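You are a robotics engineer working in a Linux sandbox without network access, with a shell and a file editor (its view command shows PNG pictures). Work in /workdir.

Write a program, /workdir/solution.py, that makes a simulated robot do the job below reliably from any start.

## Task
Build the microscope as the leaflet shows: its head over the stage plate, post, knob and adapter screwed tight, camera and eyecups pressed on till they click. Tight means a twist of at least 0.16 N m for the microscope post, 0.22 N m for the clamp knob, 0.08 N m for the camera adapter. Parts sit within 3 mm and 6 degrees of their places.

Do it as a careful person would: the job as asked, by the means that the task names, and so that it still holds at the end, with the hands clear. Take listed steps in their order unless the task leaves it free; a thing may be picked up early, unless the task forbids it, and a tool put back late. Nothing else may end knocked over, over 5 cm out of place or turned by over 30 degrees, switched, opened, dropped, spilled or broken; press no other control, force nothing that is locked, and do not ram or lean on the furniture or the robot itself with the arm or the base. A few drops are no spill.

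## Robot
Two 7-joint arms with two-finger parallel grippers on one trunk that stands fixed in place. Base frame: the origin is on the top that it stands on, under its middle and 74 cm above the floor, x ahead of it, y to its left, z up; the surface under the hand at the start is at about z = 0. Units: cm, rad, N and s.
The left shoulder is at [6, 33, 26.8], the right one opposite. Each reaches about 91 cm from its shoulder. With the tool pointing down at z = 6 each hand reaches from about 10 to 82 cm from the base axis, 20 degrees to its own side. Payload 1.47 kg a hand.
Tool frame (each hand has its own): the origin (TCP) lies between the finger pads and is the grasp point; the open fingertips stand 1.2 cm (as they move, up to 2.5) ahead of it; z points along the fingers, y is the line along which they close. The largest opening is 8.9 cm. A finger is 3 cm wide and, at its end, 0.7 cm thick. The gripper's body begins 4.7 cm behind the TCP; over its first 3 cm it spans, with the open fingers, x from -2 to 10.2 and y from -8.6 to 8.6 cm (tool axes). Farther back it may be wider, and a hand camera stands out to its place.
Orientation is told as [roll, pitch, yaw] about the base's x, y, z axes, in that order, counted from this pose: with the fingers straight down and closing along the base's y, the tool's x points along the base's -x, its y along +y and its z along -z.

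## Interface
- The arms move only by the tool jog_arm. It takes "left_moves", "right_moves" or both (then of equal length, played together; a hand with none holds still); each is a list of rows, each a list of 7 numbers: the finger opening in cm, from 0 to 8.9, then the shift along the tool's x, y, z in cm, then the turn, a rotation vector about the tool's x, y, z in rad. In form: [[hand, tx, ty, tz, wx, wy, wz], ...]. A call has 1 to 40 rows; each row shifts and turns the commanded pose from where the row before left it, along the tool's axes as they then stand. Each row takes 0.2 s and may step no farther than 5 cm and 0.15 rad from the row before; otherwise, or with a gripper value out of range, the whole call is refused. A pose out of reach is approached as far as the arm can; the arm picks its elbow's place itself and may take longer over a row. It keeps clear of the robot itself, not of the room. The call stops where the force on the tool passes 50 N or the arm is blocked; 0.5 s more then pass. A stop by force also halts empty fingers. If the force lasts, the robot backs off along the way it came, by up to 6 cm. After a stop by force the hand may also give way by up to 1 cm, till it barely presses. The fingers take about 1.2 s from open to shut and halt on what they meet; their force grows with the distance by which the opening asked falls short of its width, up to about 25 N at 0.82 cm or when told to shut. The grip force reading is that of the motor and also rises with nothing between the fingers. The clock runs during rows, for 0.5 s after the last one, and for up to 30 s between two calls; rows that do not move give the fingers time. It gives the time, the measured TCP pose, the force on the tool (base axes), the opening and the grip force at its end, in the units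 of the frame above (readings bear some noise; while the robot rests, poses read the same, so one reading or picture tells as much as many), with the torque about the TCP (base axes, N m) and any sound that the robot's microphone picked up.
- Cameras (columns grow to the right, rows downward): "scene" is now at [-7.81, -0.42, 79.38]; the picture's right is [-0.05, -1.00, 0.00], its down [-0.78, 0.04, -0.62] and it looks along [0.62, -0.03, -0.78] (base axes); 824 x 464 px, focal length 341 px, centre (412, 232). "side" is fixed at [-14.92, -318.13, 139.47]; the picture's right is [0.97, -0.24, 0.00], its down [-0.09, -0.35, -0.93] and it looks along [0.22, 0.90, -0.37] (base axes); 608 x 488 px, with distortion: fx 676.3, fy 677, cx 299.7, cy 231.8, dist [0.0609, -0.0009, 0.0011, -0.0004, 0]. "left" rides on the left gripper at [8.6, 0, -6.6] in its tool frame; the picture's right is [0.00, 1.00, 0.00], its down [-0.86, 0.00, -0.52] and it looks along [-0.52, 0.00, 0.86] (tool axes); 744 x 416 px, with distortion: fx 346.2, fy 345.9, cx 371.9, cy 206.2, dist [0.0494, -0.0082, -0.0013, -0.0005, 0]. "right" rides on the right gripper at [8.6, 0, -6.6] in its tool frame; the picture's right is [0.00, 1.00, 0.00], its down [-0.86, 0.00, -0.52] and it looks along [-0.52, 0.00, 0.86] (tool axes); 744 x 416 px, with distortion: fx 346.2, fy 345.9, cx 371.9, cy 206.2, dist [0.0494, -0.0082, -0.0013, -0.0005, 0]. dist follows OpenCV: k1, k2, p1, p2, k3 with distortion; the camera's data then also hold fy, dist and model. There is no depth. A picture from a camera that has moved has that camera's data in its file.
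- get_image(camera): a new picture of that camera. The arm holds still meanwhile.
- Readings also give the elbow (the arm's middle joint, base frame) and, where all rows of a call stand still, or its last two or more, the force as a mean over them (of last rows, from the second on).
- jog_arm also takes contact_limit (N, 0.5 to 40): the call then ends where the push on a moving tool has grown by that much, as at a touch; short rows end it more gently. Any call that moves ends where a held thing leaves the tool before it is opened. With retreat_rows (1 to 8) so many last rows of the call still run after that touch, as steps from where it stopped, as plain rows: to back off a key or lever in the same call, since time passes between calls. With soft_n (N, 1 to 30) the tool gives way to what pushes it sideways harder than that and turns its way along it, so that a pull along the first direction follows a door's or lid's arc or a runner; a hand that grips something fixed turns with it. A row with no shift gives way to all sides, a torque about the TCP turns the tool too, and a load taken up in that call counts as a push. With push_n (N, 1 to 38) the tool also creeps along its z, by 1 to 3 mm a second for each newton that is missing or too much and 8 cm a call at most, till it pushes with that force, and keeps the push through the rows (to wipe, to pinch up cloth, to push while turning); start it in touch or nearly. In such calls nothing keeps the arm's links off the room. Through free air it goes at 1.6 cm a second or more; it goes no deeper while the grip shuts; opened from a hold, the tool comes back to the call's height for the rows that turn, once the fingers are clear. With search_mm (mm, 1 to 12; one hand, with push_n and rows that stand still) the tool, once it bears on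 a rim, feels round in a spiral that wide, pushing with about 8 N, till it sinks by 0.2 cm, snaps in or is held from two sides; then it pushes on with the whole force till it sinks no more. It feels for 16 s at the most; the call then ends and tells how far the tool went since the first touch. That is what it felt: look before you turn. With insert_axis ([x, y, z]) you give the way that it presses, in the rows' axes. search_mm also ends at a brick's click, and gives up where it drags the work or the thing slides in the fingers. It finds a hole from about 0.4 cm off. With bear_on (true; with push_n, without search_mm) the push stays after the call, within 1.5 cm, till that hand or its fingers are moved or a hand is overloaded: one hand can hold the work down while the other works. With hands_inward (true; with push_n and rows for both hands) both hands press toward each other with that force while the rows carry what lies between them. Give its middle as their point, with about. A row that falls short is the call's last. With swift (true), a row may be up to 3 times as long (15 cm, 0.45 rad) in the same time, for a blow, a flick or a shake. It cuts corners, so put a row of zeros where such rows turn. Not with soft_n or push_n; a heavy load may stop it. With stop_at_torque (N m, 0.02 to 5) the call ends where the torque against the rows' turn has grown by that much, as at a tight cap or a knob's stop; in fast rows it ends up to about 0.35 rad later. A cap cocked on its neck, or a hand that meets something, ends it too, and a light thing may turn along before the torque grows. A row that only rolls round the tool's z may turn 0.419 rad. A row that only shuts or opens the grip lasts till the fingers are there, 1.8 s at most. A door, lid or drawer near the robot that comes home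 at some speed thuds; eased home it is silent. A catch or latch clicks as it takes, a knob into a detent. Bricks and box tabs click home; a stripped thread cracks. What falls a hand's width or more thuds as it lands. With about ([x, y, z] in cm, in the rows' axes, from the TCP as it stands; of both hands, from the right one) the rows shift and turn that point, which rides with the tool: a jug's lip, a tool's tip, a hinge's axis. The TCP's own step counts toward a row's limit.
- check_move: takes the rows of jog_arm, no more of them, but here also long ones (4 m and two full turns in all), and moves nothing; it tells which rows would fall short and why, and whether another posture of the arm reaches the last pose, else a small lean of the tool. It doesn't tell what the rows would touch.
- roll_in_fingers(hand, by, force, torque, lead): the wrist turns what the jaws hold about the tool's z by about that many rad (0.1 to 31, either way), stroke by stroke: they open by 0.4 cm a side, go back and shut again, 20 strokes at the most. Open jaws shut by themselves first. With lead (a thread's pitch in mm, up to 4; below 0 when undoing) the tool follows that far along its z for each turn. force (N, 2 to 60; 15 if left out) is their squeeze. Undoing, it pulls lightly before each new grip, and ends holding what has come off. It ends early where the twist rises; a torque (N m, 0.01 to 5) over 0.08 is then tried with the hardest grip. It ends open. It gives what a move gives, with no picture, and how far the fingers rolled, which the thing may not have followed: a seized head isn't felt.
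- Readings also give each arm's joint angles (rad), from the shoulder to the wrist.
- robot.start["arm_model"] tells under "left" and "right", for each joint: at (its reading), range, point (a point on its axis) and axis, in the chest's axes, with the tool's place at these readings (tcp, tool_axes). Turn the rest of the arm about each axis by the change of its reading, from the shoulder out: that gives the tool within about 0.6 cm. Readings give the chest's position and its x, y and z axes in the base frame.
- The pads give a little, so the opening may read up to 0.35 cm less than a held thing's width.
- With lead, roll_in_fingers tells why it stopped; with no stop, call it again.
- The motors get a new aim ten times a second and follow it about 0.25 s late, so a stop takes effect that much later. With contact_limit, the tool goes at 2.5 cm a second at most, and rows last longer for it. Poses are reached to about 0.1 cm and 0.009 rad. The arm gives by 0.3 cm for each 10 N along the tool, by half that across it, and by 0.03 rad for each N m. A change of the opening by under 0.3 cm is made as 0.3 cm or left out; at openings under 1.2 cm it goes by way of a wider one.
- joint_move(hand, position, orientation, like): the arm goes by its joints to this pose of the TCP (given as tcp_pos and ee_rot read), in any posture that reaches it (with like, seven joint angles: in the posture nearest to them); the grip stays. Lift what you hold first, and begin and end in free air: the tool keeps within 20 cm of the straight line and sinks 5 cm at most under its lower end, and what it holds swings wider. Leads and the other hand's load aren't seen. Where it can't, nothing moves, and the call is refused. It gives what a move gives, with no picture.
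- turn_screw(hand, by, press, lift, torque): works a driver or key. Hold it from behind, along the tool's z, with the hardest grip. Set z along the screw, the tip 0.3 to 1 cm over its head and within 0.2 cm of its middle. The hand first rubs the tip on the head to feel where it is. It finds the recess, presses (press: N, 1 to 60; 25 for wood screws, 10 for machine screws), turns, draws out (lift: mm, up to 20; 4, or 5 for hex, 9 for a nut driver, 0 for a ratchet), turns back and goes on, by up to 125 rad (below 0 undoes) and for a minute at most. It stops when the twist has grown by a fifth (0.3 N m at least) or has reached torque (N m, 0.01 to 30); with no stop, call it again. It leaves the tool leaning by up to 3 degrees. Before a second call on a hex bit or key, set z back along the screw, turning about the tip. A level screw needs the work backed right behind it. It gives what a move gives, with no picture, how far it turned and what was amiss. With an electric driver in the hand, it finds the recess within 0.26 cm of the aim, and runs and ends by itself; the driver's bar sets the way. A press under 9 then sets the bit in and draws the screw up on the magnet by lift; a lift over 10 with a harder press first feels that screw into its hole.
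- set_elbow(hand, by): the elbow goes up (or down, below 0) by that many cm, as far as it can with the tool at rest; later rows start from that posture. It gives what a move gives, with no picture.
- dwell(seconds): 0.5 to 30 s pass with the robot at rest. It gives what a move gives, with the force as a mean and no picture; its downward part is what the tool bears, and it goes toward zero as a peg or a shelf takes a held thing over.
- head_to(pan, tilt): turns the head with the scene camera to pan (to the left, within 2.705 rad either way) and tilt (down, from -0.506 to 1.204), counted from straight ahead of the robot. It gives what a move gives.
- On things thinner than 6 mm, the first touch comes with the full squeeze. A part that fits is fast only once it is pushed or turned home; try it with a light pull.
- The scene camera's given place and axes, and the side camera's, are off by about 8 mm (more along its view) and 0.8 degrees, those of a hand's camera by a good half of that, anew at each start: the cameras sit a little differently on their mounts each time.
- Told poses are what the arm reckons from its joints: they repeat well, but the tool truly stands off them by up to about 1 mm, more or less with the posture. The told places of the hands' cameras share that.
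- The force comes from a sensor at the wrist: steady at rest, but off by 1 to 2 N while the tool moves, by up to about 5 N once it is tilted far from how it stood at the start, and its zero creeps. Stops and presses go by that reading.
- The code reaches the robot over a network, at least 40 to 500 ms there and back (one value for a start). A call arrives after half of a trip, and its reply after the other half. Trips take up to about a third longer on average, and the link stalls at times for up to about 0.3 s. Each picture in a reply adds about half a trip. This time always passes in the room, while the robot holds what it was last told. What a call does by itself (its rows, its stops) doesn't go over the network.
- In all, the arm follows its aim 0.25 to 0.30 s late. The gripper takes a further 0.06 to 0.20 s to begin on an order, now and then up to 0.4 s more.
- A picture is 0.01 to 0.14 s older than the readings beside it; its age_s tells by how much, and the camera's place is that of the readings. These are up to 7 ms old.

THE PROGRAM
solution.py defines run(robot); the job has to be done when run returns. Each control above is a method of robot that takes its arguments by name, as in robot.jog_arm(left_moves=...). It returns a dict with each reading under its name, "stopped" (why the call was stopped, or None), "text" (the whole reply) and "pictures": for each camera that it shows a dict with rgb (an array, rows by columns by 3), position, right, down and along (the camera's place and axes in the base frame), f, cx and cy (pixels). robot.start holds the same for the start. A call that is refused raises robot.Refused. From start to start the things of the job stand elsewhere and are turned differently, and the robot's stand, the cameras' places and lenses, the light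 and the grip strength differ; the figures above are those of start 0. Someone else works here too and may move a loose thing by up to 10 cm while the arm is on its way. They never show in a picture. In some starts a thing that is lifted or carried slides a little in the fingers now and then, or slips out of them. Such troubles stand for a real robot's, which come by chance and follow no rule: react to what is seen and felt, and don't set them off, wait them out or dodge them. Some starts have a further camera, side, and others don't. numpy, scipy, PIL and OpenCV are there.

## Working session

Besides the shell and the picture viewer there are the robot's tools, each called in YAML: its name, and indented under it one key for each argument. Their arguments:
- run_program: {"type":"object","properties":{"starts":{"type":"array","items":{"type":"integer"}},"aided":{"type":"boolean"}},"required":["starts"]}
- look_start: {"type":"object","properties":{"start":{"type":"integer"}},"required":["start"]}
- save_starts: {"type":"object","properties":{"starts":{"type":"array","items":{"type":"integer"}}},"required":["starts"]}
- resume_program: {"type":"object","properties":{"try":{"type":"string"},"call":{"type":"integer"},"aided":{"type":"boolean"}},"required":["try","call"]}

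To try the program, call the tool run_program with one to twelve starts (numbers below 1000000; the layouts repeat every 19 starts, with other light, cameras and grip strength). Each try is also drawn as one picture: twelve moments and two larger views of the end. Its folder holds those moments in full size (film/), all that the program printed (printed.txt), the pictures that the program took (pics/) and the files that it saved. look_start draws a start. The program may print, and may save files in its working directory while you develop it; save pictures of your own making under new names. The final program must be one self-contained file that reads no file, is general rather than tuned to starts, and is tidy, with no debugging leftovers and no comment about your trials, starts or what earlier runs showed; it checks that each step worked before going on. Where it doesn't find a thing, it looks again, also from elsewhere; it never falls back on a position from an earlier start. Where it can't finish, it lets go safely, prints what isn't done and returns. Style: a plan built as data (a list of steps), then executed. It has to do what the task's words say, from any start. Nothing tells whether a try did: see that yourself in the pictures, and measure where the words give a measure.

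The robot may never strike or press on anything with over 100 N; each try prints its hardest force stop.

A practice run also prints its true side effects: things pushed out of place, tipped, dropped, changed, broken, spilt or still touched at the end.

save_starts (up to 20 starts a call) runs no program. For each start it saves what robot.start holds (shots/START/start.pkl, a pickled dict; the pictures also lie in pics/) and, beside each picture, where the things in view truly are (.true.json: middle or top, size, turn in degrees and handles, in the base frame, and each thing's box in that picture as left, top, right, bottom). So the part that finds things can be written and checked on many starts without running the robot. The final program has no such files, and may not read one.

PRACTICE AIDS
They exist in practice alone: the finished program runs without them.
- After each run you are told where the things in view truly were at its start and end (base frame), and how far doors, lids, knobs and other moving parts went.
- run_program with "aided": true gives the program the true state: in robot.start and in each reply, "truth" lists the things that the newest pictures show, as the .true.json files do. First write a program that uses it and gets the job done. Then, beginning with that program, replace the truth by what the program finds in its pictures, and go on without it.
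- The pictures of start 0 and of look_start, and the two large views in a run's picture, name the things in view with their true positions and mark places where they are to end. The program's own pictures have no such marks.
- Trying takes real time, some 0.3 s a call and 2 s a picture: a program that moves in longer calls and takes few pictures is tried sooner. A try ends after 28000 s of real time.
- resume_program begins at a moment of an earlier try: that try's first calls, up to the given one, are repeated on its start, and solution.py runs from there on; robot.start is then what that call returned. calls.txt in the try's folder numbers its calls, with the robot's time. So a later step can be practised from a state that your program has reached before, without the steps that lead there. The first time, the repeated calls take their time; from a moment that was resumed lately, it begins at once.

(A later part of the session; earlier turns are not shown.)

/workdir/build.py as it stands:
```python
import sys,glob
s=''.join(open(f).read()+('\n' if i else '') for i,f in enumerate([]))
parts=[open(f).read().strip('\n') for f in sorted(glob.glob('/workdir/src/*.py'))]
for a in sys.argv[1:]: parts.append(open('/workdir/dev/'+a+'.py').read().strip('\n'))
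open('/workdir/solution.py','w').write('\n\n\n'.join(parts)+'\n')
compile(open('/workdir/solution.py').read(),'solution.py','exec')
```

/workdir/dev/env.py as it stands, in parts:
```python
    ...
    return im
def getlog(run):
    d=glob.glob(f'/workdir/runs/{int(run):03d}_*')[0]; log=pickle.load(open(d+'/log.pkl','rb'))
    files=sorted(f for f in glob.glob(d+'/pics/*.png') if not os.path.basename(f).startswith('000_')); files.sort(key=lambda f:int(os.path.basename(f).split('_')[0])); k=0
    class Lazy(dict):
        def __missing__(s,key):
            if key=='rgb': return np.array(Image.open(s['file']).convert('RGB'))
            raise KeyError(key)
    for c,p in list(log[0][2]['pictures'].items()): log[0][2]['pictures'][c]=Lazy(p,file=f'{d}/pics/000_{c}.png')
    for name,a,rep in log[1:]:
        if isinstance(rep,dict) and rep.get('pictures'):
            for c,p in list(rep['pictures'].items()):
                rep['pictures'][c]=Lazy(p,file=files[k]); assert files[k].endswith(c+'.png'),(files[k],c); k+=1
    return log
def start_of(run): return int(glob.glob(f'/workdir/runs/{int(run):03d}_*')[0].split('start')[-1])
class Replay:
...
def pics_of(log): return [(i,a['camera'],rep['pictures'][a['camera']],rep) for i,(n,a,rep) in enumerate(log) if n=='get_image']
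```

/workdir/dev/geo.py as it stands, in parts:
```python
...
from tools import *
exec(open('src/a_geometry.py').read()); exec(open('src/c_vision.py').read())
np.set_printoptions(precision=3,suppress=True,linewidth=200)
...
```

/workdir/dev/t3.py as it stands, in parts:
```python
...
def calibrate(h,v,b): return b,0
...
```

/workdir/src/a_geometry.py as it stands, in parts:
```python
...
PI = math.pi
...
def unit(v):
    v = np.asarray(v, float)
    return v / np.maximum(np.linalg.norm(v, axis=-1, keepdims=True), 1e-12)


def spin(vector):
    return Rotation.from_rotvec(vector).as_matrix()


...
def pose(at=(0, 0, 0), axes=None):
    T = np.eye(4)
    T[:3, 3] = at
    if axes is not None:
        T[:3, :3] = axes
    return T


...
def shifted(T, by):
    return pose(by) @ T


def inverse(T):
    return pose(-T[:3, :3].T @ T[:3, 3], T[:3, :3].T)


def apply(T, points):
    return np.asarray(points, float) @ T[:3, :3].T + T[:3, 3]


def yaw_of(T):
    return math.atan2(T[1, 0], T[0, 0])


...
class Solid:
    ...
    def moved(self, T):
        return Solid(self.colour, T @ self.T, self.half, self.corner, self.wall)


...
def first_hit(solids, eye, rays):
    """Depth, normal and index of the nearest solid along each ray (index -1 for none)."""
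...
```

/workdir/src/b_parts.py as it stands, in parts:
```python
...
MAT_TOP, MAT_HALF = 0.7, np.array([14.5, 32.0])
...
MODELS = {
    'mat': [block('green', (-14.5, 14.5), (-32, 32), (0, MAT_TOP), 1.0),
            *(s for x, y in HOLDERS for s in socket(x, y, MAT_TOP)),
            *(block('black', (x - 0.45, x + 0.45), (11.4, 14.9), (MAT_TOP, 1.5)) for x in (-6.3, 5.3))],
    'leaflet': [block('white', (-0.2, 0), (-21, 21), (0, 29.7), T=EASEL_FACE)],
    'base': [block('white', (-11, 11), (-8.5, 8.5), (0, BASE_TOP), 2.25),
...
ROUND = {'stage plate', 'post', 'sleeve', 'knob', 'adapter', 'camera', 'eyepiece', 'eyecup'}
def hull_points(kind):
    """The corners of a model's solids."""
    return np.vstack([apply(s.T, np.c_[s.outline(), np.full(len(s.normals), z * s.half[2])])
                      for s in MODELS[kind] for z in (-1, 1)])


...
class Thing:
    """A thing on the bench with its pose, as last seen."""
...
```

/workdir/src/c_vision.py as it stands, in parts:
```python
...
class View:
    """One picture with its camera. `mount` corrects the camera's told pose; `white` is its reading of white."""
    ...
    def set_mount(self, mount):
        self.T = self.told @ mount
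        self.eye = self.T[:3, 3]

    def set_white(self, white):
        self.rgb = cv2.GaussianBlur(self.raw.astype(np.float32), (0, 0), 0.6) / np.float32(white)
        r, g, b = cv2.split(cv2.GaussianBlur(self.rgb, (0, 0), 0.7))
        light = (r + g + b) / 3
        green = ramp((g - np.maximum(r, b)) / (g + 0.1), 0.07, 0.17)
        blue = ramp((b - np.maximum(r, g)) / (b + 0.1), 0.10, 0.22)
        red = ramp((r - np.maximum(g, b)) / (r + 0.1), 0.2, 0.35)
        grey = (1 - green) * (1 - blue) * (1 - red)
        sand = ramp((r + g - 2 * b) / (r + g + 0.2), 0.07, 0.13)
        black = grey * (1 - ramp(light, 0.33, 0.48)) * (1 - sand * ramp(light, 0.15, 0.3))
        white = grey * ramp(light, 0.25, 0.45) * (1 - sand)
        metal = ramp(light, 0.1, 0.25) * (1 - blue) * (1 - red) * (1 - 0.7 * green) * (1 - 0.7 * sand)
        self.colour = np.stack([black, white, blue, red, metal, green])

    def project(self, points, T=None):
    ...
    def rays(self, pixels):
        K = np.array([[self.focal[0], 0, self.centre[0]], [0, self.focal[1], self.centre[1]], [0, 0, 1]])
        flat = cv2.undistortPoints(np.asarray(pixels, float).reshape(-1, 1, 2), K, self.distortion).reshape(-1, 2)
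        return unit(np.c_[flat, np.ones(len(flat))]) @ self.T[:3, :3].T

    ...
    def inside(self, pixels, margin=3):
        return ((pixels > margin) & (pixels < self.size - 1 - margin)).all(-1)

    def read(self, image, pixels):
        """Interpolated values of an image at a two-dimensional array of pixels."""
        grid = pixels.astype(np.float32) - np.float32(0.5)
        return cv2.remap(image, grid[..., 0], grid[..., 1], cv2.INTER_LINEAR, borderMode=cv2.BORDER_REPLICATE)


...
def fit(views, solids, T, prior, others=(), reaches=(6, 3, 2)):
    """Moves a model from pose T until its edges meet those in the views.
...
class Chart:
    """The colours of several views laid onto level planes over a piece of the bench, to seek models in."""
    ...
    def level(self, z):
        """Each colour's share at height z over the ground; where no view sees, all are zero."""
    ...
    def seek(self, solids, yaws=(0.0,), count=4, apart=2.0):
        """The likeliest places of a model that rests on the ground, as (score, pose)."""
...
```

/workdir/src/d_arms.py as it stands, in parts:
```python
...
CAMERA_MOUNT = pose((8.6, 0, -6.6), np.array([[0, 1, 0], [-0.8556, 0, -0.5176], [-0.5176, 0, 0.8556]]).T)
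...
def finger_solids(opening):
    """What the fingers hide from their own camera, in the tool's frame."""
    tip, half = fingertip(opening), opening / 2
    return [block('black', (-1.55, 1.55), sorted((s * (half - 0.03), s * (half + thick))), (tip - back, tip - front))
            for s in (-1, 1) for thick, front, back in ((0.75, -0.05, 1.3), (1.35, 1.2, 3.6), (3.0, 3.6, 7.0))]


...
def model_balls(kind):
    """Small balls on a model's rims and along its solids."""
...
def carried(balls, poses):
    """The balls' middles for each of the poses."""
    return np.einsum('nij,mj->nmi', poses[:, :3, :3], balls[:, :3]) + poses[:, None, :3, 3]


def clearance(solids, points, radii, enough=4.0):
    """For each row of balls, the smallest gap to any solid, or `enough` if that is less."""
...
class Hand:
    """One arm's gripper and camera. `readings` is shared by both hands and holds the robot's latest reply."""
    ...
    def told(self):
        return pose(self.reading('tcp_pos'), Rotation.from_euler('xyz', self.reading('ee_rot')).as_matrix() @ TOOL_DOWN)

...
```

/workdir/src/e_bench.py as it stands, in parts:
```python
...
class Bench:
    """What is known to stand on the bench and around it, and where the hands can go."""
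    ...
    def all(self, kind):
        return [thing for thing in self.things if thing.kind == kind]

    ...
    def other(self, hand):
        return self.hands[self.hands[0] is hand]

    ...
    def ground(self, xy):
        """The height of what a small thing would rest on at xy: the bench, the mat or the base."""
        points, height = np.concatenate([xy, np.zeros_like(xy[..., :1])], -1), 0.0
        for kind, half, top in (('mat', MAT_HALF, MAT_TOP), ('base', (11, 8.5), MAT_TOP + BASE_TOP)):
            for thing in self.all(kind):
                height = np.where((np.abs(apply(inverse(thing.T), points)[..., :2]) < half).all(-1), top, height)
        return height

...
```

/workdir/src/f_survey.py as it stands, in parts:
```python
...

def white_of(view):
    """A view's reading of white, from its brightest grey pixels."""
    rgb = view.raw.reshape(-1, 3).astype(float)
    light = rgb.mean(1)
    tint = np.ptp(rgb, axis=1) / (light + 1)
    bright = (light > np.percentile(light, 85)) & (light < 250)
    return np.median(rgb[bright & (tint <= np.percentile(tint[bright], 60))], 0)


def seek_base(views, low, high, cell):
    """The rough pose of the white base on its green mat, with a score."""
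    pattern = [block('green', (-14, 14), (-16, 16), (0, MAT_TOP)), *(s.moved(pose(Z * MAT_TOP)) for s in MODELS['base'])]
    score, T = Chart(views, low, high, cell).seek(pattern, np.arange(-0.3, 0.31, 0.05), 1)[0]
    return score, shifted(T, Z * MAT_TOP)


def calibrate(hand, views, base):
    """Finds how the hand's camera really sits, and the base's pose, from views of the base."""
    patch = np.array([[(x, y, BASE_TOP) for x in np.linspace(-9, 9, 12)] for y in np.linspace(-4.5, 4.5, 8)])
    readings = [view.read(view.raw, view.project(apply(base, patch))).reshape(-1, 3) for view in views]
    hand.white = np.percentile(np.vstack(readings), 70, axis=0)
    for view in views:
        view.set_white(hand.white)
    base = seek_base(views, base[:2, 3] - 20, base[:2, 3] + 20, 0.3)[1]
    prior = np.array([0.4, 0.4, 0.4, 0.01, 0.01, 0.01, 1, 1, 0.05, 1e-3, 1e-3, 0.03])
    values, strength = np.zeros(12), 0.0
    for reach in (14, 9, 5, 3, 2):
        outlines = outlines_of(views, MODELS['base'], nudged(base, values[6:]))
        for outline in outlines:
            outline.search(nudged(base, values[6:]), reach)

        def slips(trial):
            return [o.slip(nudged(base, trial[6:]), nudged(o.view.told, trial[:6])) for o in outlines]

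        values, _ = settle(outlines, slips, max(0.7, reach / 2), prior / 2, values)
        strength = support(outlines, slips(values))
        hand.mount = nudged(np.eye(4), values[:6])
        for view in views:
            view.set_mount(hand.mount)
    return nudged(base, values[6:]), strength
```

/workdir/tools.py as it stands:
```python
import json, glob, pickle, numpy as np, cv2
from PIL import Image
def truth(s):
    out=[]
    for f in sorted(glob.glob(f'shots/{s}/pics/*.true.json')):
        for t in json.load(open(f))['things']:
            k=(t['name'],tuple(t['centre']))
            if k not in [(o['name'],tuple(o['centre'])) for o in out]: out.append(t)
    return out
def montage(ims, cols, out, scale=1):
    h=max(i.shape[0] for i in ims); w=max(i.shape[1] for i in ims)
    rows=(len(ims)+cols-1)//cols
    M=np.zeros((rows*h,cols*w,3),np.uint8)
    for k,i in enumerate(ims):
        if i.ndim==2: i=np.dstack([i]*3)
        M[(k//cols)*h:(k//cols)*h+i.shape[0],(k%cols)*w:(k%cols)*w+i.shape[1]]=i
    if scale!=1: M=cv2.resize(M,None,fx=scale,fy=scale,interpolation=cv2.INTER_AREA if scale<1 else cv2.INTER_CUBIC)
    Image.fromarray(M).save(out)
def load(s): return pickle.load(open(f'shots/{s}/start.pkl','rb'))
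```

```bash
cd /workdir
python3 - <<'E'
p='dev/env.py'; s=open(p).read()
s=s.replace("d=glob.glob(f'/workdir/runs/{int(run):03d}_*')[0]; log","d=rundir(run); log").replace("def start_of(run): return int(glob.glob(f'/workdir/runs/{int(run):03d}_*')[0].split('start')[-1])","def start_of(run): return int(rundir(run).split('start')[-1])")
s=s.replace("def getlog(run):","def rundir(run):\n    a=str(run).split('_'); return glob.glob(f'/workdir/runs/{int(a[0]):03d}_start'+(a[1] if len(a)>1 else '*'))[0]\ndef getlog(run):")
s+='''
SURVEYS=['6_0']+[f'7_{s}' for s in range(20,31)]+[f'8_{s}' for s in range(32,38)]
NAMES={'stage plate':'stage plate','spot lamp':'lamp','spacer sleeve':'sleeve','focus arm':'focus arm','microscope head':'head','eyepiece':'eyepiece','microscope post':'post','clamp knob':'knob','eyecup':'eyecup','camera adapter':'adapter','microscope camera':'camera','microscope leaflet':'leaflet','microscope base':'base'}
def survey_data(run):
    log=getlog(run); r=Replay(run); readings=dict(r.start); hands={s:Hand(r,s,readings) for s in('left','right')}; views={'left':[],'right':[]}
    tr=truth(start_of(run)%19); b=[t for t in tr if 'base' in t['name']][0]['centre']
    for i,c,p,rep in pics_of(log)[:14]:
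        v=View(p); v.tool=v.told@inverse(CAMERA_MOUNT); v.screens=[s.moved(v.tool) for s in finger_solids(8.9)]; views[c].append(v)
    for c,h in hands.items():
        base,st=calibrate(h,views[c][:3],pose((b[0]+1,b[1]-1,0.7)))
        for v in views[c][3:]: v.set_mount(h.mount); v.set_white(h.white)
    return list(hands.values()),views,base,tr
'''
open(p,'w').write(s)
E
cat > dev/v2.py <<'E'
from env import *
ims=[]
for run in sys.argv[1:]:
    hands,views,base,tr=survey_data(run)
    for c,k in (('left',3),('right',5),('left',0)):
        v=views[c][k]; pal=np.array([[0,0,0],[255,255,255],[0,0,255],[255,0,0],[0,0,0],[0,200,0]],float)
        w=v.colour[[0,1,2,3,5]].sum(0)[...,None]
        cl=np.einsum('khw,kc->hwc',v.colour,pal)+np.clip(1-w,0,1)*[200,170,90]
        ims+= [v.raw,np.clip(cl,0,255).astype(np.uint8)]
montage(ims,4,'pics/m1.png',0.6)
E
python3 dev/v2.py 8_32 8_35 7_25 8_33
```

```text
(no output)
```

View /workdir/pics/m1.png

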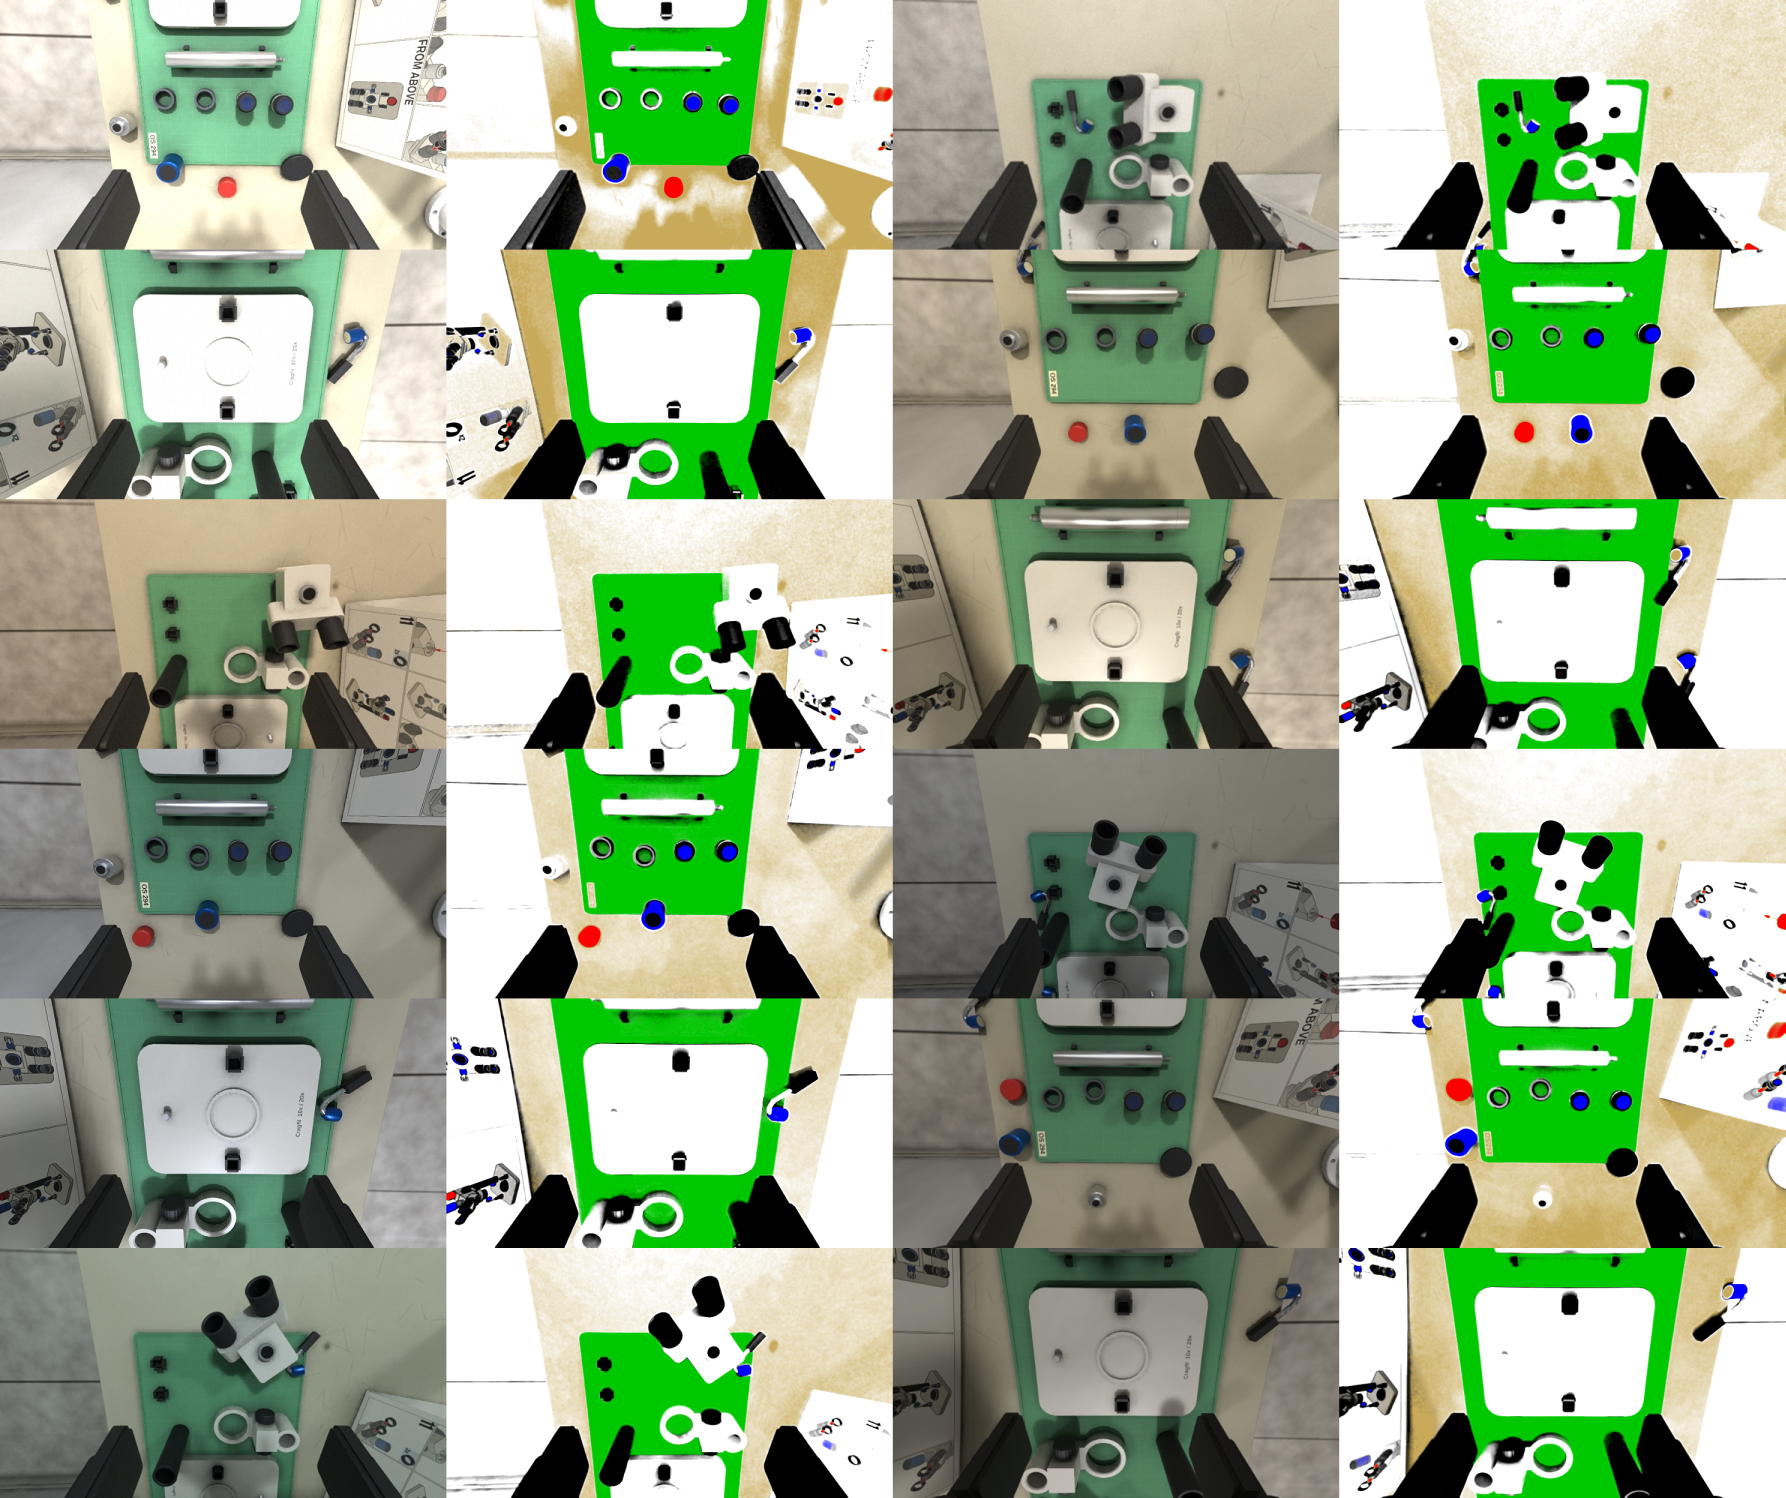

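```bash
cd /workdir && cat > dev/t4.py <<'E'
from env import *
for run in SURVEYS:
    hands,views,base,tr=survey_data(run)
    for h in hands:
        V=views[h.side]; out=[]
        def samp(pts,vs):
            r=[]
            for v in vs:
                px=v.project(apply(base,pts)); ok=v.inside(px)&(first_hit(v.screens,v.eye,v.rays(px))[2]<0)
                if ok.any(): r.append(v.read(v.raw,px[ok][None]).reshape(-1,3))
            return np.vstack(r).astype(float)
        g=np.array([(x,y,0) for x in (-12.7,12.7) for y in np.linspace(-9,9,20)])
        mat=np.percentile(samp(g,V[:3]),70,axis=0)
        b=np.array([(x,y,-0.7) for x in np.linspace(-20,18,8) for y in np.linspace(34,42,5)*h.outward]); B=samp(b,V[3:])/h.white
        sand=(B[:,0]+B[:,1]-2*B[:,2])/(B[:,0]+B[:,1]+0.2)
        if h.side=='left' or run in('6_0','7_25'): print(run,h.side[0],h.white.round(),'mat',mat/h.white,'bench',np.median(B,0),'sand',np.percentile(sand,[15,50,90]).round(3),'finger',(np.median(V[3].raw[340:380,150:180].reshape(-1,3),0)/h.white).mean().round(2))
E
python3 dev/t4.py
```

```text
6_0 l [209. 201. 187.] mat [0.4  0.64 0.5 ] bench [0.7  0.67 0.6 ] sand [0.09 0.1  0.12] finger 0.18
6_0 r [186. 184. 176.] mat [0.4  0.65 0.51] bench [0.97 0.94 0.88] sand [0.06 0.08 0.09] finger 0.17
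7_20 l [169. 163. 152.] mat [0.43 0.68 0.54] bench [0.8  0.77 0.69] sand [0.1  0.11 0.12] finger 0.15
7_21 l [209. 216. 205.] mat [0.43 0.69 0.54] bench [0.78 0.75 0.68] sand [0.08 0.09 0.11] finger 0.2
7_22 l [212. 195. 172.] mat [0.44 0.7  0.54] bench [0.73 0.71 0.63] sand [0.09 0.1  0.12] finger 0.19
7_23 l [188. 181. 165.] mat [0.42 0.67 0.53] bench [0.73 0.71 0.63] sand [0.1  0.11 0.12] finger 0.13
7_24 l [204. 210. 215.] mat [0.42 0.68 0.54] bench [0.73 0.71 0.64] sand [0.09 0.09 0.1 ] finger 0.15
7_25 l [188. 191. 193.] mat [0.43 0.69 0.54] bench [0.79 0.77 0.7 ] sand [0.09 0.09 0.1 ] finger 0.17
7_25 r [142. 144. 143.] mat [0.41 0.67 0.53] bench [0.96 0.94 0.87] sand [0.05 0.07 0.08] finger 0.14
7_26 l [187. 190. 179.] mat [0.4  0.65 0.51] bench [0.78 0.76 0.69] sand [0.09 0.1  0.11] finger 0.17
7_27 l [212. 213. 207.] mat [0.42 0.69 0.54] bench [0.77 0.75 0.68] sand [0.09 0.09 0.1 ] finger 0.2
7_28 l [210. 207. 202.] mat [0.41 0.66 0.52] bench [0.83 0.81 0.74] sand [0.08 0.09 0.09] finger 0.2
7_29 l [206. 203. 194.] mat [0.43 0.68 0.54] bench [0.76 0.74 0.67] sand [0.09 0.1  0.11] finger 0.2
7_30 l [198. 189. 178.] mat [0.41 0.67 0.52] bench [0.79 0.78 0.7 ] sand [0.09 0.1  0.11] finger 0.22
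8_32 l [255. 255. 255.] mat [0.57 0.89 0.68] bench [1.   0.98 0.86] sand [0.08 0.11 0.13] finger 0.29
8_33 l [162. 159. 151.] mat [0.42 0.69 0.53] bench [0.86 0.83 0.74] sand [0.1  0.11 0.12] finger 0.18
8_34 l [223. 213. 196.] mat [0.43 0.68 0.53] bench [0.78 0.76 0.68] sand [0.09 0.1  0.11] finger 0.21
8_35 l [240. 228. 203.] mat [0.43 0.68 0.53] bench [0.78 0.75 0.68] sand [0.09 0.1  0.11] finger 0.23
8_36 l [211. 196. 183.] mat [0.43 0.69 0.54] bench [0.74 0.72 0.66] sand [0.08 0.09 0.1 ] finger 0.13
8_37 l [221. 225. 215.] mat [0.43 0.69 0.54] bench [0.82 0.8  0.72] sand [0.09 0.1  0.11] finger 0.23
```

```bash
cd /workdir && python3 - <<'E'
p='src/c_vision.py'; s=open(p).read()
s=s.replace("0.07, 0.13)","0.035, 0.07)")
open(p,'w').write(s)
p='src/f_survey.py'; s=open(p).read()
old=s[s.index("    patch = np.array"):s.index("    prior = np.array([0.4")]
new='''    hand.white = np.median([white_of(view) for view in views], 0)
    for _ in range(2):
        for view in views:
            view.set_white(hand.white)
        base = seek_base(views, base[:2, 3] - 20, base[:2, 3] + 20, 0.3)[1]
        beside = apply(base, [[(x, y, 0) for y in np.linspace(-9, 9, 20)] for x in (-12.7, 12.7)])
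        readings = np.vstack([view.read(view.raw, view.project(beside)).reshape(-1, 3) for view in views])
        hand.white = np.percentile(readings, 70, axis=0) / MAT_COLOUR
'''
s=s.replace(old,new)
s=s.replace("\n\ndef white_of","\nMAT_COLOUR = np.array([0.425, 0.68, 0.535])\n\n\ndef white_of",1)
s+='''

def resting(kind, axes):
    """The pose at the origin in which a model that is turned by `axes` stands on z = 0."""
    points = hull_points(kind) @ np.transpose(axes)
    return pose(-np.r_[(points.min(0) + points.max(0))[:2] / 2, points[:, 2].min()], axes)


def usual_rests(kind):
    """How a part lies when it is laid out."""
    if kind == 'lamp':
        return [resting(kind, spin(X * s * PI / 2 - s * X * 0.04)) for s in (-1, 1)]
    if kind == 'post':
        return [shifted(resting(kind, spin(Y * PI / 2)), Z * 0.45)]
    return [resting(kind, np.eye(3))]


def freedom_on_ground(kind, T, shift, lift, tilt, turn):
    """The motions of a part at rest that a fit may use, as columns in the part's own axes."""
    back, middle = T[:3, :3].T, Thing(kind, np.eye(4)).middle()
    columns = [np.r_[back @ v, 0, 0, 0] for v in (X * shift, Y * shift, Z * lift)]
    for v in (X * tilt, Y * tilt, Z * turn):
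        about = back @ v * ((1, 1, 0) if kind in ROUND else 1)
        columns.append(np.r_[np.cross(middle, about), about])
    return np.transpose(columns)


def fit_on_ground(bench, views, kind, T, others, reaches=(6, 3, 2), shift=0.6):
    """Fits a part that rests near pose T; it may lean where the ground under it isn't level."""
    heights = bench.ground(apply(T, hull_points(kind))[:, :2] + np.array([(0.6, 0.6), (-0.6, -0.6)])[:, None])
    lift, tilt = (0.5, 0.3) if np.ptp(heights) else (0.15, 0.04)
    return fit(views, MODELS[kind], T, freedom_on_ground(kind, T, shift, lift, tilt, 0.2), others, reaches)


def overlap(a, b):
    """How deep two things reach into each other."""
    balls = model_balls(a.kind)
    return -clearance(b.solids(), carried(balls, a.T[None]), balls[:, 3])[0]


def nearest_views(views, point, count):
    """The views that show a point best."""
    def remoteness(view):
        pixel = view.project(point)
        hidden = not view.inside(pixel, 25) or first_hit(view.screens, view.eye, unit(point - view.eye)[None])[2][0] >= 0
        return np.linalg.norm(point - view.eye) * (1 + np.linalg.norm(pixel - view.centre) / 500) + 1000 * hidden
    return sorted((view for view in views if remoteness(view) < 1000), key=remoteness)[:count]


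def candidates(bench, chart, kind, rests, known, count=4):
    """Fitted poses at which a part may lie, as (worth, thing), without those that known things take up."""
    found = []
    for rest in rests:
        solids = [s.moved(rest) for s in MODELS[kind]]
        upright = kind in ROUND and abs(rest[2, 2]) > 0.9
        for score, T in chart.seek(solids, [0.0] if upright else np.arange(36) * PI / 18, 3 * count):
            if all(overlap(Thing(kind, T @ rest), other) < 0.6 for other in known):
                found.append((score, T @ rest))
    others, fitted = [s for thing in known for s in thing.solids()], []
    for score, T in sorted(found, key=lambda f: -f[0])[:count]:
        views = nearest_views(chart.views, Thing(kind, T).middle(), 3)
        T, strength = fit_on_ground(bench, views, kind, T, others)
        fitted.append((strength * max(score, 0) ** 0.5, Thing(kind, T), score, strength))
    return sorted(fitted, key=lambda f: -f[0])
'''
open(p,'w').write(s)
E
cat > dev/t5.py <<'E'
from env import *
import time
KIT=['head','focus arm','sleeve','post','camera','knob','stage plate','eyepiece','eyepiece','adapter','lamp','lamp','eyecup','eyecup']
for run in sys.argv[1:] or SURVEYS:
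    hands,views,base,tr=survey_data(run); t0=time.time(); V=views['left']+views['right']
    bench=Bench(hands); mat=shifted(pose(base[:3,3],spin(Z*yaw_of(base))),-Z*MAT_TOP); bench.things=[Thing('mat',mat),Thing('base',base)]
    bench.things=bench.things[:1]
    ch=Chart(V,mat[:2,3]+(-30,-42),mat[:2,3]+(25,50),0.25,bench.ground)
    known=[Thing('base',base)]; line=''
    for kind in KIT:
        c=candidates(bench,ch,kind,usual_rests(kind),known)
        def err(th): return min(np.linalg.norm(th.middle()-t['centre']) for t in tr if NAMES.get(t['name'])==kind)
        known.append(c[0][1]); wrong=[x for x in c if err(x[1])>1.5]
        line+=f"{kind[:5]} {err(c[0][1]):.1f} {c[0][2]:.2f}/{c[0][3]:.2f}"+(f"({wrong[0][2]:.2f}/{wrong[0][3]:.2f}) " if wrong else ' ')
    print(run,line,'%.0fs'%(time.time()-t0),flush=True)
E
python3 dev/t5.py 6_0 8_32 7_25
```

```text
6_0 head 0.2 0.84/0.63(0.58/0.17) focus 0.2 0.83/0.59(0.53/0.24) sleev 0.2 0.38/0.43(0.35/0.18) post 0.1 0.79/0.55(0.69/0.44) camer 0.2 0.72/0.62(0.51/0.03) knob 0.1 0.78/0.72(0.39/0.06) stage 0.1 0.88/0.64(0.41/0.06) eyepi 0.1 0.60/0.48(0.27/0.05) eyepi 0.1 0.61/0.37(0.14/0.11) adapt 0.1 0.75/0.68(0.38/0.15) lamp 0.2 0.77/0.65(0.46/0.24) lamp 0.3 0.70/0.48(0.45/0.35) eyecu 0.1 0.69/0.37(0.38/0.05) eyecu 0.1 0.69/0.36(0.38/0.05)  8sTraceback (most recent call last):
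  File "/workdir/dev/t5.py", line 5, in <module>
    hands,views,base,tr=survey_data(run); t0=time.time(); V=views['left']+views['right']
                        ~~~~~~~~~~~^^^^^
  File "/workdir/dev/env.py", line 52, in survey_data
    base,st=calibrate(h,views[c][:3],pose((b[0]+1,b[1]-1,0.7)))
            ~~~~~~~~~^^^^^^^^^^^^^^^^^^^^^^^^^^^^^^^^^^^^^^^^^^
  File "src/f_survey.py", line 25, in calibrate
    hand.white = np.median([white_of(view) for view in views], 0)
                            ~~~~~~~~^^^^^^
  File "src/f_survey.py", line 13, in white_of
    return np.median(rgb[bright & (tint <= np.percentile(tint[bright], 60))], 0)
                                           ~~~~~~~~~~~~~^^^^^^^^^^^^^^^^^^
    return _quantile_unchecked(
        a, q, axis, out, overwrite_input, method, keepdims, weights)
    return _ureduce(a,
                    func=_quantile_ureduce_func,
    ...<5 lines>...
                    overwrite_input=overwrite_input,
                    method=method)
    r = func(a, **kwargs)
    result = _quantile(arr,
                       quantiles=q,
    ...<2 lines>...
                       out=out,
                       weights=wgt)
    slices_having_nans = np.isnan(arr[-1, ...])
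                                  ~~~^^^^^^^^^
IndexError: index -1 is out of bounds for axis 0 with size 0
```

```bash
cd /workdir && python3 - <<'E'
p='src/f_survey.py'; s=open(p).read()
old=s[s.index("def white_of"):s.index("def seek_base")]
new='''def white_of(views):
    """How a camera reads white, judged by the green mat, since white itself may be overexposed."""
    rgb = np.vstack([view.raw[::2, ::2].reshape(-1, 3) for view in views]).astype(float)
    green = (rgb[:, 1] > 1.25 * rgb[:, 0]) & (rgb[:, 1] > 1.08 * rgb[:, 2]) & (rgb[:, 1] > 30)
    return np.percentile(rgb[green], 80, axis=0) / MAT_COLOUR if green.sum() > 200 else np.percentile(rgb, 90, axis=0)


'''
s=s.replace(old,new)
old=s[s.index("    hand.white = np.median"):s.index("    prior = np.array([0.4")]
new='''    hand.white = white_of(views)
    for view in views:
        view.set_white(hand.white)
    base = seek_base(views, base[:2, 3] - 20, base[:2, 3] + 20, 0.3)[1]
'''
s=s.replace(old,new)
open(p,'w').write(s)
E
python3 dev/t4.py | cut -c1-60 | head -12; python3 dev/t5.py
```

```text
6_0 l [202. 193. 179.] mat [0.42 0.66 0.52] bench [0.72 0.7 
6_0 r [176. 176. 166.] mat [0.42 0.67 0.54] bench [1.02 0.98
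7_20 l [172. 166. 153.] mat [0.42 0.67 0.54] bench [0.79 0.7
7_21 l [202. 209. 198.] mat [0.44 0.72 0.56] bench [0.81 0.7
7_22 l [221. 203. 178.] mat [0.42 0.67 0.52] bench [0.7  0.6
7_23 l [186. 179. 163.] mat [0.42 0.67 0.54] bench [0.74 0.7
7_24 l [202. 207. 215.] mat [0.43 0.69 0.54] bench [0.73 0.7
7_25 l [186. 191. 194.] mat [0.43 0.69 0.54] bench [0.8  0.7
7_25 r [136. 144. 142.] mat [0.42 0.67 0.54] bench [1.   0.9
7_26 l [186. 190. 178.] mat [0.4  0.65 0.51] bench [0.79 0.7
7_27 l [212. 215. 209.] mat [0.42 0.68 0.53] bench [0.77 0.7
7_28 l [219. 216. 213.] mat [0.39 0.63 0.5 ] bench [0.8  0.7
6_0 head 0.2 0.84/0.63(0.58/0.17) focus 0.2 0.83/0.60(0.53/0.24) sleev 0.2 0.38/0.43(0.35/0.18) post 0.1 0.80/0.54(0.70/0.42) camer 0.2 0.73/0.63(0.51/0.03) knob 0.1 0.78/0.72(0.39/0.06) stage 0.1 0.88/0.63(0.43/0.03) eyepi 0.1 0.61/0.48(0.27/0.05) eyepi 0.1 0.61/0.37(0.14/0.11) adapt 0.1 0.77/0.67(0.38/0.15) lamp 0.2 0.77/0.65(0.46/0.24) lamp 0.3 0.71/0.48(0.45/0.35) eyecu 0.1 0.71/0.39(0.38/0.04) eyecu 0.1 0.71/0.38(0.38/0.04)  8s
7_20 head 0.3 0.75/0.52(0.54/0.17) focus 0.2 0.82/0.54(0.54/0.22) sleev 0.2 0.44/0.54(0.30/0.06) post 1.7 0.75/0.35(0.75/0.35) camer 0.3 0.63/0.38(0.47/0.03) knob 0.1 0.87/0.71(0.30/0.04) stage 0.1 0.88/0.61(0.46/0.01) eyepi 0.1 0.55/0.33(0.19/0.04) eyepi 0.1 0.56/0.30(0.19/0.04) adapt 0.1 0.61/0.51(0.32/0.11) lamp 0.2 0.74/0.66(0.47/0.25) lamp 0.2 0.71/0.55(0.40/0.19) eyecu 0.1 0.49/0.32(0.39/0.02) eyecu 0.1 0.49/0.27(0.39/0.02)  8s
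7_21 head 0.1 0.86/0.67(0.58/0.17) focus 0.1 0.84/0.55(0.53/0.19) sleev 0.0 0.48/0.58(0.34/0.05) post 0.1 0.77/0.33(0.66/0.26) camer 0.1 0.75/0.51(0.51/0.03) knob 0.2 0.86/0.67(0.22/0.05) stage 0.1 0.90/0.67(0.40/0.04) eyepi 0.1 0.58/0.32(0.15/0.07) eyepi 0.1 0.54/0.33(0.15/0.07) adapt 0.1 0.71/0.55(0.33/0.15) lamp 0.2 0.77/0.50(0.49/0.17) lamp 0.5 0.49/0.20(0.38/0.16) eyecu 0.1 0.52/0.32(0.36/0.01) eyecu 0.5 0.59/0.24(0.36/0.01)  8s
7_22 head 0.2 0.86/0.62(0.56/0.19) focus 0.1 0.84/0.63(0.53/0.22) sleev 0.1 0.55/0.67(0.28/0.08) post 0.1 0.80/0.34(0.74/0.32) camer 0.2 0.64/0.47(0.52/0.04) knob 0.2 0.77/0.71(0.30/0.05) stage 0.1 0.89/0.73(0.40/0.11) eyepi 0.1 0.58/0.35(0.22/0.03) eyepi 0.2 0.62/0.31(0.22/0.03) adapt 0.1 0.72/0.53(0.33/0.14) lamp 0.1 0.82/0.70(0.47/0.48) lamp 0.1 0.62/0.50(0.41/0.25) eyecu 0.2 0.65/0.41(0.37/0.00) eyecu 0.2 0.65/0.37(0.37/0.00)  8s
7_23 head 0.2 0.85/0.64(0.61/0.18) focus 0.2 0.86/0.61(0.57/0.21) sleev 0.0 0.44/0.49(0.30/0.07) post 0.1 0.80/0.46(0.66/0.34) camer 0.1 0.73/0.63(0.52/0.04) knob 0.2 0.78/0.62(0.24/0.06) stage 0.1 0.90/0.65(0.45/0.02) eyepi 0.1 0.61/0.38(0.18/0.08) eyepi 0.1 0.61/0.34(0.18/0.08) adapt 0.0 0.67/0.48(0.36/0.14) lamp 0.2 0.73/0.57 lamp 0.3 0.84/0.45(0.41/0.21) eyecu 0.0 0.66/0.33(0.33/0.01) eyecu 0.4 0.65/0.20(0.33/0.01)  8s
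7_24 head 0.3 0.89/0.55(0.59/0.15) focus 0.1 0.85/0.56(0.54/0.21) sleev 0.2 0.42/0.33(0.28/0.06) post 0.1 0.78/0.45(0.75/0.42) camer 0.2 0.65/0.47(0.52/0.03) knob 0.2 0.87/0.70(0.30/0.03) stage 0.2 0.89/0.56(0.58/0.15) eyepi 0.1 0.62/0.37(0.16/0.05) eyepi 0.1 0.59/0.31(0.16/0.05) adapt 0.2 0.66/0.42(0.36/0.04) lamp 0.3 0.74/0.55(0.50/0.25) lamp 0.0 0.68/0.38(0.50/0.25) eyecu 0.1 0.62/0.32(0.53/0.07) eyecu 0.1 0.62/0.32(0.53/0.07)  8s
7_25 head 0.1 0.90/0.74(0.59/0.19) focus 0.1 0.85/0.61(0.55/0.20) sleev 0.2 0.49/0.59(0.26/0.08) post 0.2 0.78/0.42(0.73/0.40) camer 0.1 0.78/0.60(0.45/0.04) knob 0.1 0.80/0.77(0.38/0.08) stage 0.1 0.89/0.71(0.59/0.09) eyepi 0.1 0.66/0.54(0.17/0.09) eyepi 0.1 0.58/0.39(0.17/0.09) adapt 0.1 0.59/0.59(0.34/0.12) lamp 0.2 0.75/0.50(0.46/0.28) lamp 0.3 0.56/0.58(0.46/0.28) eyecu 0.1 0.59/0.38(0.40/0.03) eyecu 0.1 0.59/0.31(0.40/0.03)  8s
7_26 head 0.2 0.85/0.57(0.59/0.16) focus 0.2 0.84/0.57(0.53/0.23) sleev 0.2 0.44/0.40(0.28/0.12) post 0.2 0.79/0.36(0.74/0.29) camer 0.1 0.55/0.57(0.52/0.03) knob 0.2 0.86/0.67(0.21/0.09) stage 0.2 0.90/0.73(0.39/0.04) eyepi 0.2 0.61/0.38(0.27/0.04) eyepi 0.2 0.60/0.34(0.15/0.07) adapt 0.2 0.56/0.40(0.44/0.16) lamp 0.2 0.81/0.54(0.51/0.24) lamp 0.2 0.62/0.44(0.51/0.24) eyecu 0.1 0.53/0.28(0.35/0.01) eyecu 0.1 0.53/0.26(0.35/0.01)  7s
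7_27 head 0.1 0.88/0.53(0.58/0.19) focus 0.1 0.84/0.58(0.56/0.17) sleev 0.1 0.41/0.32(0.37/0.13) post 0.1 0.77/0.42(0.76/0.36) camer 0.2 0.67/0.60(0.47/0.03) knob 0.2 0.83/0.68(0.38/0.09) stage 0.1 0.92/0.67(0.43/0.02) eyepi 0.2 0.54/0.34(0.23/0.06) eyepi 0.2 0.56/0.32(0.23/0.06) adapt 0.3 0.69/0.55(0.38/0.08) lamp 0.3 0.69/0.62(0.45/0.44) lamp 0.0 0.69/0.59(0.42/0.22) eyecu 0.2 0.62/0.36(0.51/0.00) eyecu 0.2 0.62/0.34(0.51/0.00)  8s
7_28 head 0.2 0.81/0.68(0.57/0.19) focus 0.3 0.84/0.62(0.51/0.22) sleev 0.2 0.52/0.63(0.28/0.08) post 0.2 0.78/0.28(0.71/0.28) camer 0.1 0.72/0.53(0.44/0.04) knob 0.2 0.79/0.60(0.30/0.04) stage 0.1 0.88/0.65(0.50/0.07) eyepi 0.1 0.58/0.36(0.19/0.07) eyepi 0.1 0.60/0.30(0.17/0.09) adapt 0.1 0.72/0.55(0.43/0.11) lamp 0.2 0.77/0.65(0.52/0.27) lamp 0.5 0.79/0.40(0.43/0.31) eyecu 0.1 0.56/0.32(0.41/0.03) eyecu 0.4 0.55/0.21(0.41/0.03)  8s
7_29 head 0.2 0.87/0.60(0.58/0.18) focus 0.2 0.84/0.60(0.54/0.21) sleev 0.1 0.41/0.44(0.36/0.06) post 0.2 0.79/0.49(0.69/0.45) camer 0.1 0.66/0.56(0.46/0.03) knob 0.4 0.77/0.50(0.39/0.09) stage 0.1 0.90/0.72(0.41/0.08) eyepi 0.1 0.63/0.52(0.20/0.03) eyepi 0.1 0.58/0.34(0.19/0.04) adapt 0.1 0.64/0.46(0.34/0.16) lamp 0.2 0.64/0.55(0.55/0.21) lamp 0.2 0.67/0.53(0.55/0.21) eyecu 0.1 0.60/0.38(0.36/0.00) eyecu 0.1 0.60/0.35(0.36/0.00)  8s
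7_30 head 0.2 0.88/0.65(0.59/0.19) focus 0.2 0.84/0.61(0.54/0.24) sleev 0.1 0.40/0.51(0.40/0.06) post 0.0 0.79/0.40(0.69/0.29) camer 0.1 0.73/0.60(0.50/0.03) knob 0.3 0.84/0.64(0.22/0.09) stage 0.1 0.88/0.75(0.39/0.05) eyepi 0.1 0.62/0.39(0.24/0.05) eyepi 0.1 0.60/0.35(0.24/0.05) adapt 0.3 0.49/0.34(0.34/0.18) lamp 0.1 0.77/0.61 lamp 0.2 0.67/0.57(0.39/0.27) eyecu 0.2 0.59/0.38(0.31/0.01) eyecu 0.1 0.59/0.32(0.31/0.01)  8s
8_32 head 0.2 0.88/0.56(0.60/0.18) focus 0.2 0.84/0.52(0.54/0.19) sleev 0.2 0.41/0.54(0.35/0.06) post 0.2 0.77/0.49(0.72/0.45) camer 0.1 0.69/0.64(0.51/0.03) knob 0.2 0.87/0.76(0.25/0.03) stage 0.1 0.90/0.70(0.41/0.07) eyepi 0.1 0.62/0.45(0.26/0.05) eyepi 0.1 0.55/0.41(0.15/0.09) adapt 0.2 0.66/0.57(0.37/0.12) lamp 0.1 0.78/0.48(0.45/0.36) lamp 0.1 0.61/0.52(0.45/0.36) eyecu 0.2 0.60/0.34(0.39/0.03) eyecu 0.2 0.60/0.32(0.39/0.03)  8s
8_33 head 0.2 0.87/0.62(0.60/0.10) focus 0.1 0.84/0.63(0.54/0.21) sleev 0.2 0.42/0.59(0.28/0.05) post 0.1 0.80/0.52(0.75/0.45) camer 0.1 0.64/0.64(0.52/0.03) knob 0.3 0.77/0.67(0.40/0.08) stage 0.0 0.91/0.69(0.41/0.05) eyepi 0.1 0.67/0.56(0.19/0.03) eyepi 0.1 0.57/0.36(0.19/0.03) adapt 0.0 0.70/0.52(0.33/0.16) lamp 0.1 0.73/0.67 lamp 0.2 0.65/0.45(0.43/0.31) eyecu 0.1 0.52/0.35(0.41/0.01) eyecu 0.1 0.52/0.28(0.41/0.01)  8s
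8_34 head 0.2 0.86/0.63(0.59/0.18) focus 0.2 0.83/0.56(0.52/0.18) sleev 0.2 0.36/0.33(0.36/0.08) post 0.4 0.78/0.41(0.72/0.37) camer 0.2 0.63/0.63(0.49/0.03) knob 0.2 0.86/0.72(0.19/0.07) stage 0.2 0.86/0.69(0.39/0.05) eyepi 0.2 0.63/0.48(0.40/0.05) eyepi 0.2 0.58/0.34(0.40/0.05) adapt 0.1 0.52/0.50(0.41/0.12) lamp 0.1 0.73/0.57 lamp 0.4 0.77/0.45(0.48/0.44) eyecu 0.2 0.55/0.36(0.36/0.00) eyecu 0.2 0.55/0.32(0.36/0.00)  8s
8_35 head 0.2 0.81/0.58(0.55/0.18) focus 0.1 0.84/0.64(0.54/0.23) sleev 0.2 0.46/0.42(0.42/0.06) post 1.3 0.74/0.37(0.64/0.31) camer 0.1 0.77/0.64(0.50/0.03) knob 0.2 0.87/0.70(0.23/0.06) stage 0.2 0.88/0.76(0.40/0.05) eyepi 0.1 0.59/0.35(0.15/0.10) eyepi 0.1 0.57/0.31(0.15/0.10) adapt 0.2 0.57/0.54(0.33/0.19) lamp 0.3 0.66/0.41(0.49/0.21) lamp 0.3 0.61/0.34(0.49/0.21) eyecu 0.2 0.58/0.33(0.34/0.02) eyecu 0.2 0.58/0.29(0.34/0.02)  8s
8_36 head 0.1 0.87/0.60(0.61/0.19) focus 0.1 0.85/0.62(0.39/0.31) sleev 0.0 0.46/0.42(0.56/0.15) post 1.5 0.76/0.36(0.66/0.31) camer 0.1 0.66/0.60(0.53/0.02) knob 0.2 0.79/0.55(0.30/0.04) stage 0.1 0.92/0.64(0.42/0.03) eyepi 0.1 0.60/0.42(0.18/0.10) eyepi 0.1 0.60/0.33(0.16/0.11) adapt 0.1 0.74/0.60(0.41/0.15) lamp 0.2 0.77/0.52(0.53/0.18) lamp 0.2 0.69/0.52(0.48/0.22) eyecu 0.2 0.69/0.38(0.52/0.00) eyecu 0.2 0.69/0.38(0.52/0.00)  8s
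8_37 head 0.3 0.87/0.66(0.58/0.20) focus 0.3 0.85/0.61(0.54/0.26) sleev 0.1 0.41/0.43(0.27/0.08) post 0.1 0.77/0.34(0.72/0.29) camer 0.1 0.64/0.64(0.52/0.05) knob 0.1 0.84/0.75(0.36/0.04) stage 0.1 0.90/0.64(0.43/0.06) eyepi 0.1 0.63/0.41(0.19/0.04) eyepi 0.1 0.61/0.36(0.17/0.05) adapt 0.0 0.73/0.53(0.37/0.21) lamp 0.2 0.77/0.50(0.50/0.25) lamp 0.2 0.65/0.34(0.43/0.22) eyecu 0.0 0.58/0.32(0.51/0.31) eyecu 34.4 0.51/0.31(0.51/0.31)  8s
```

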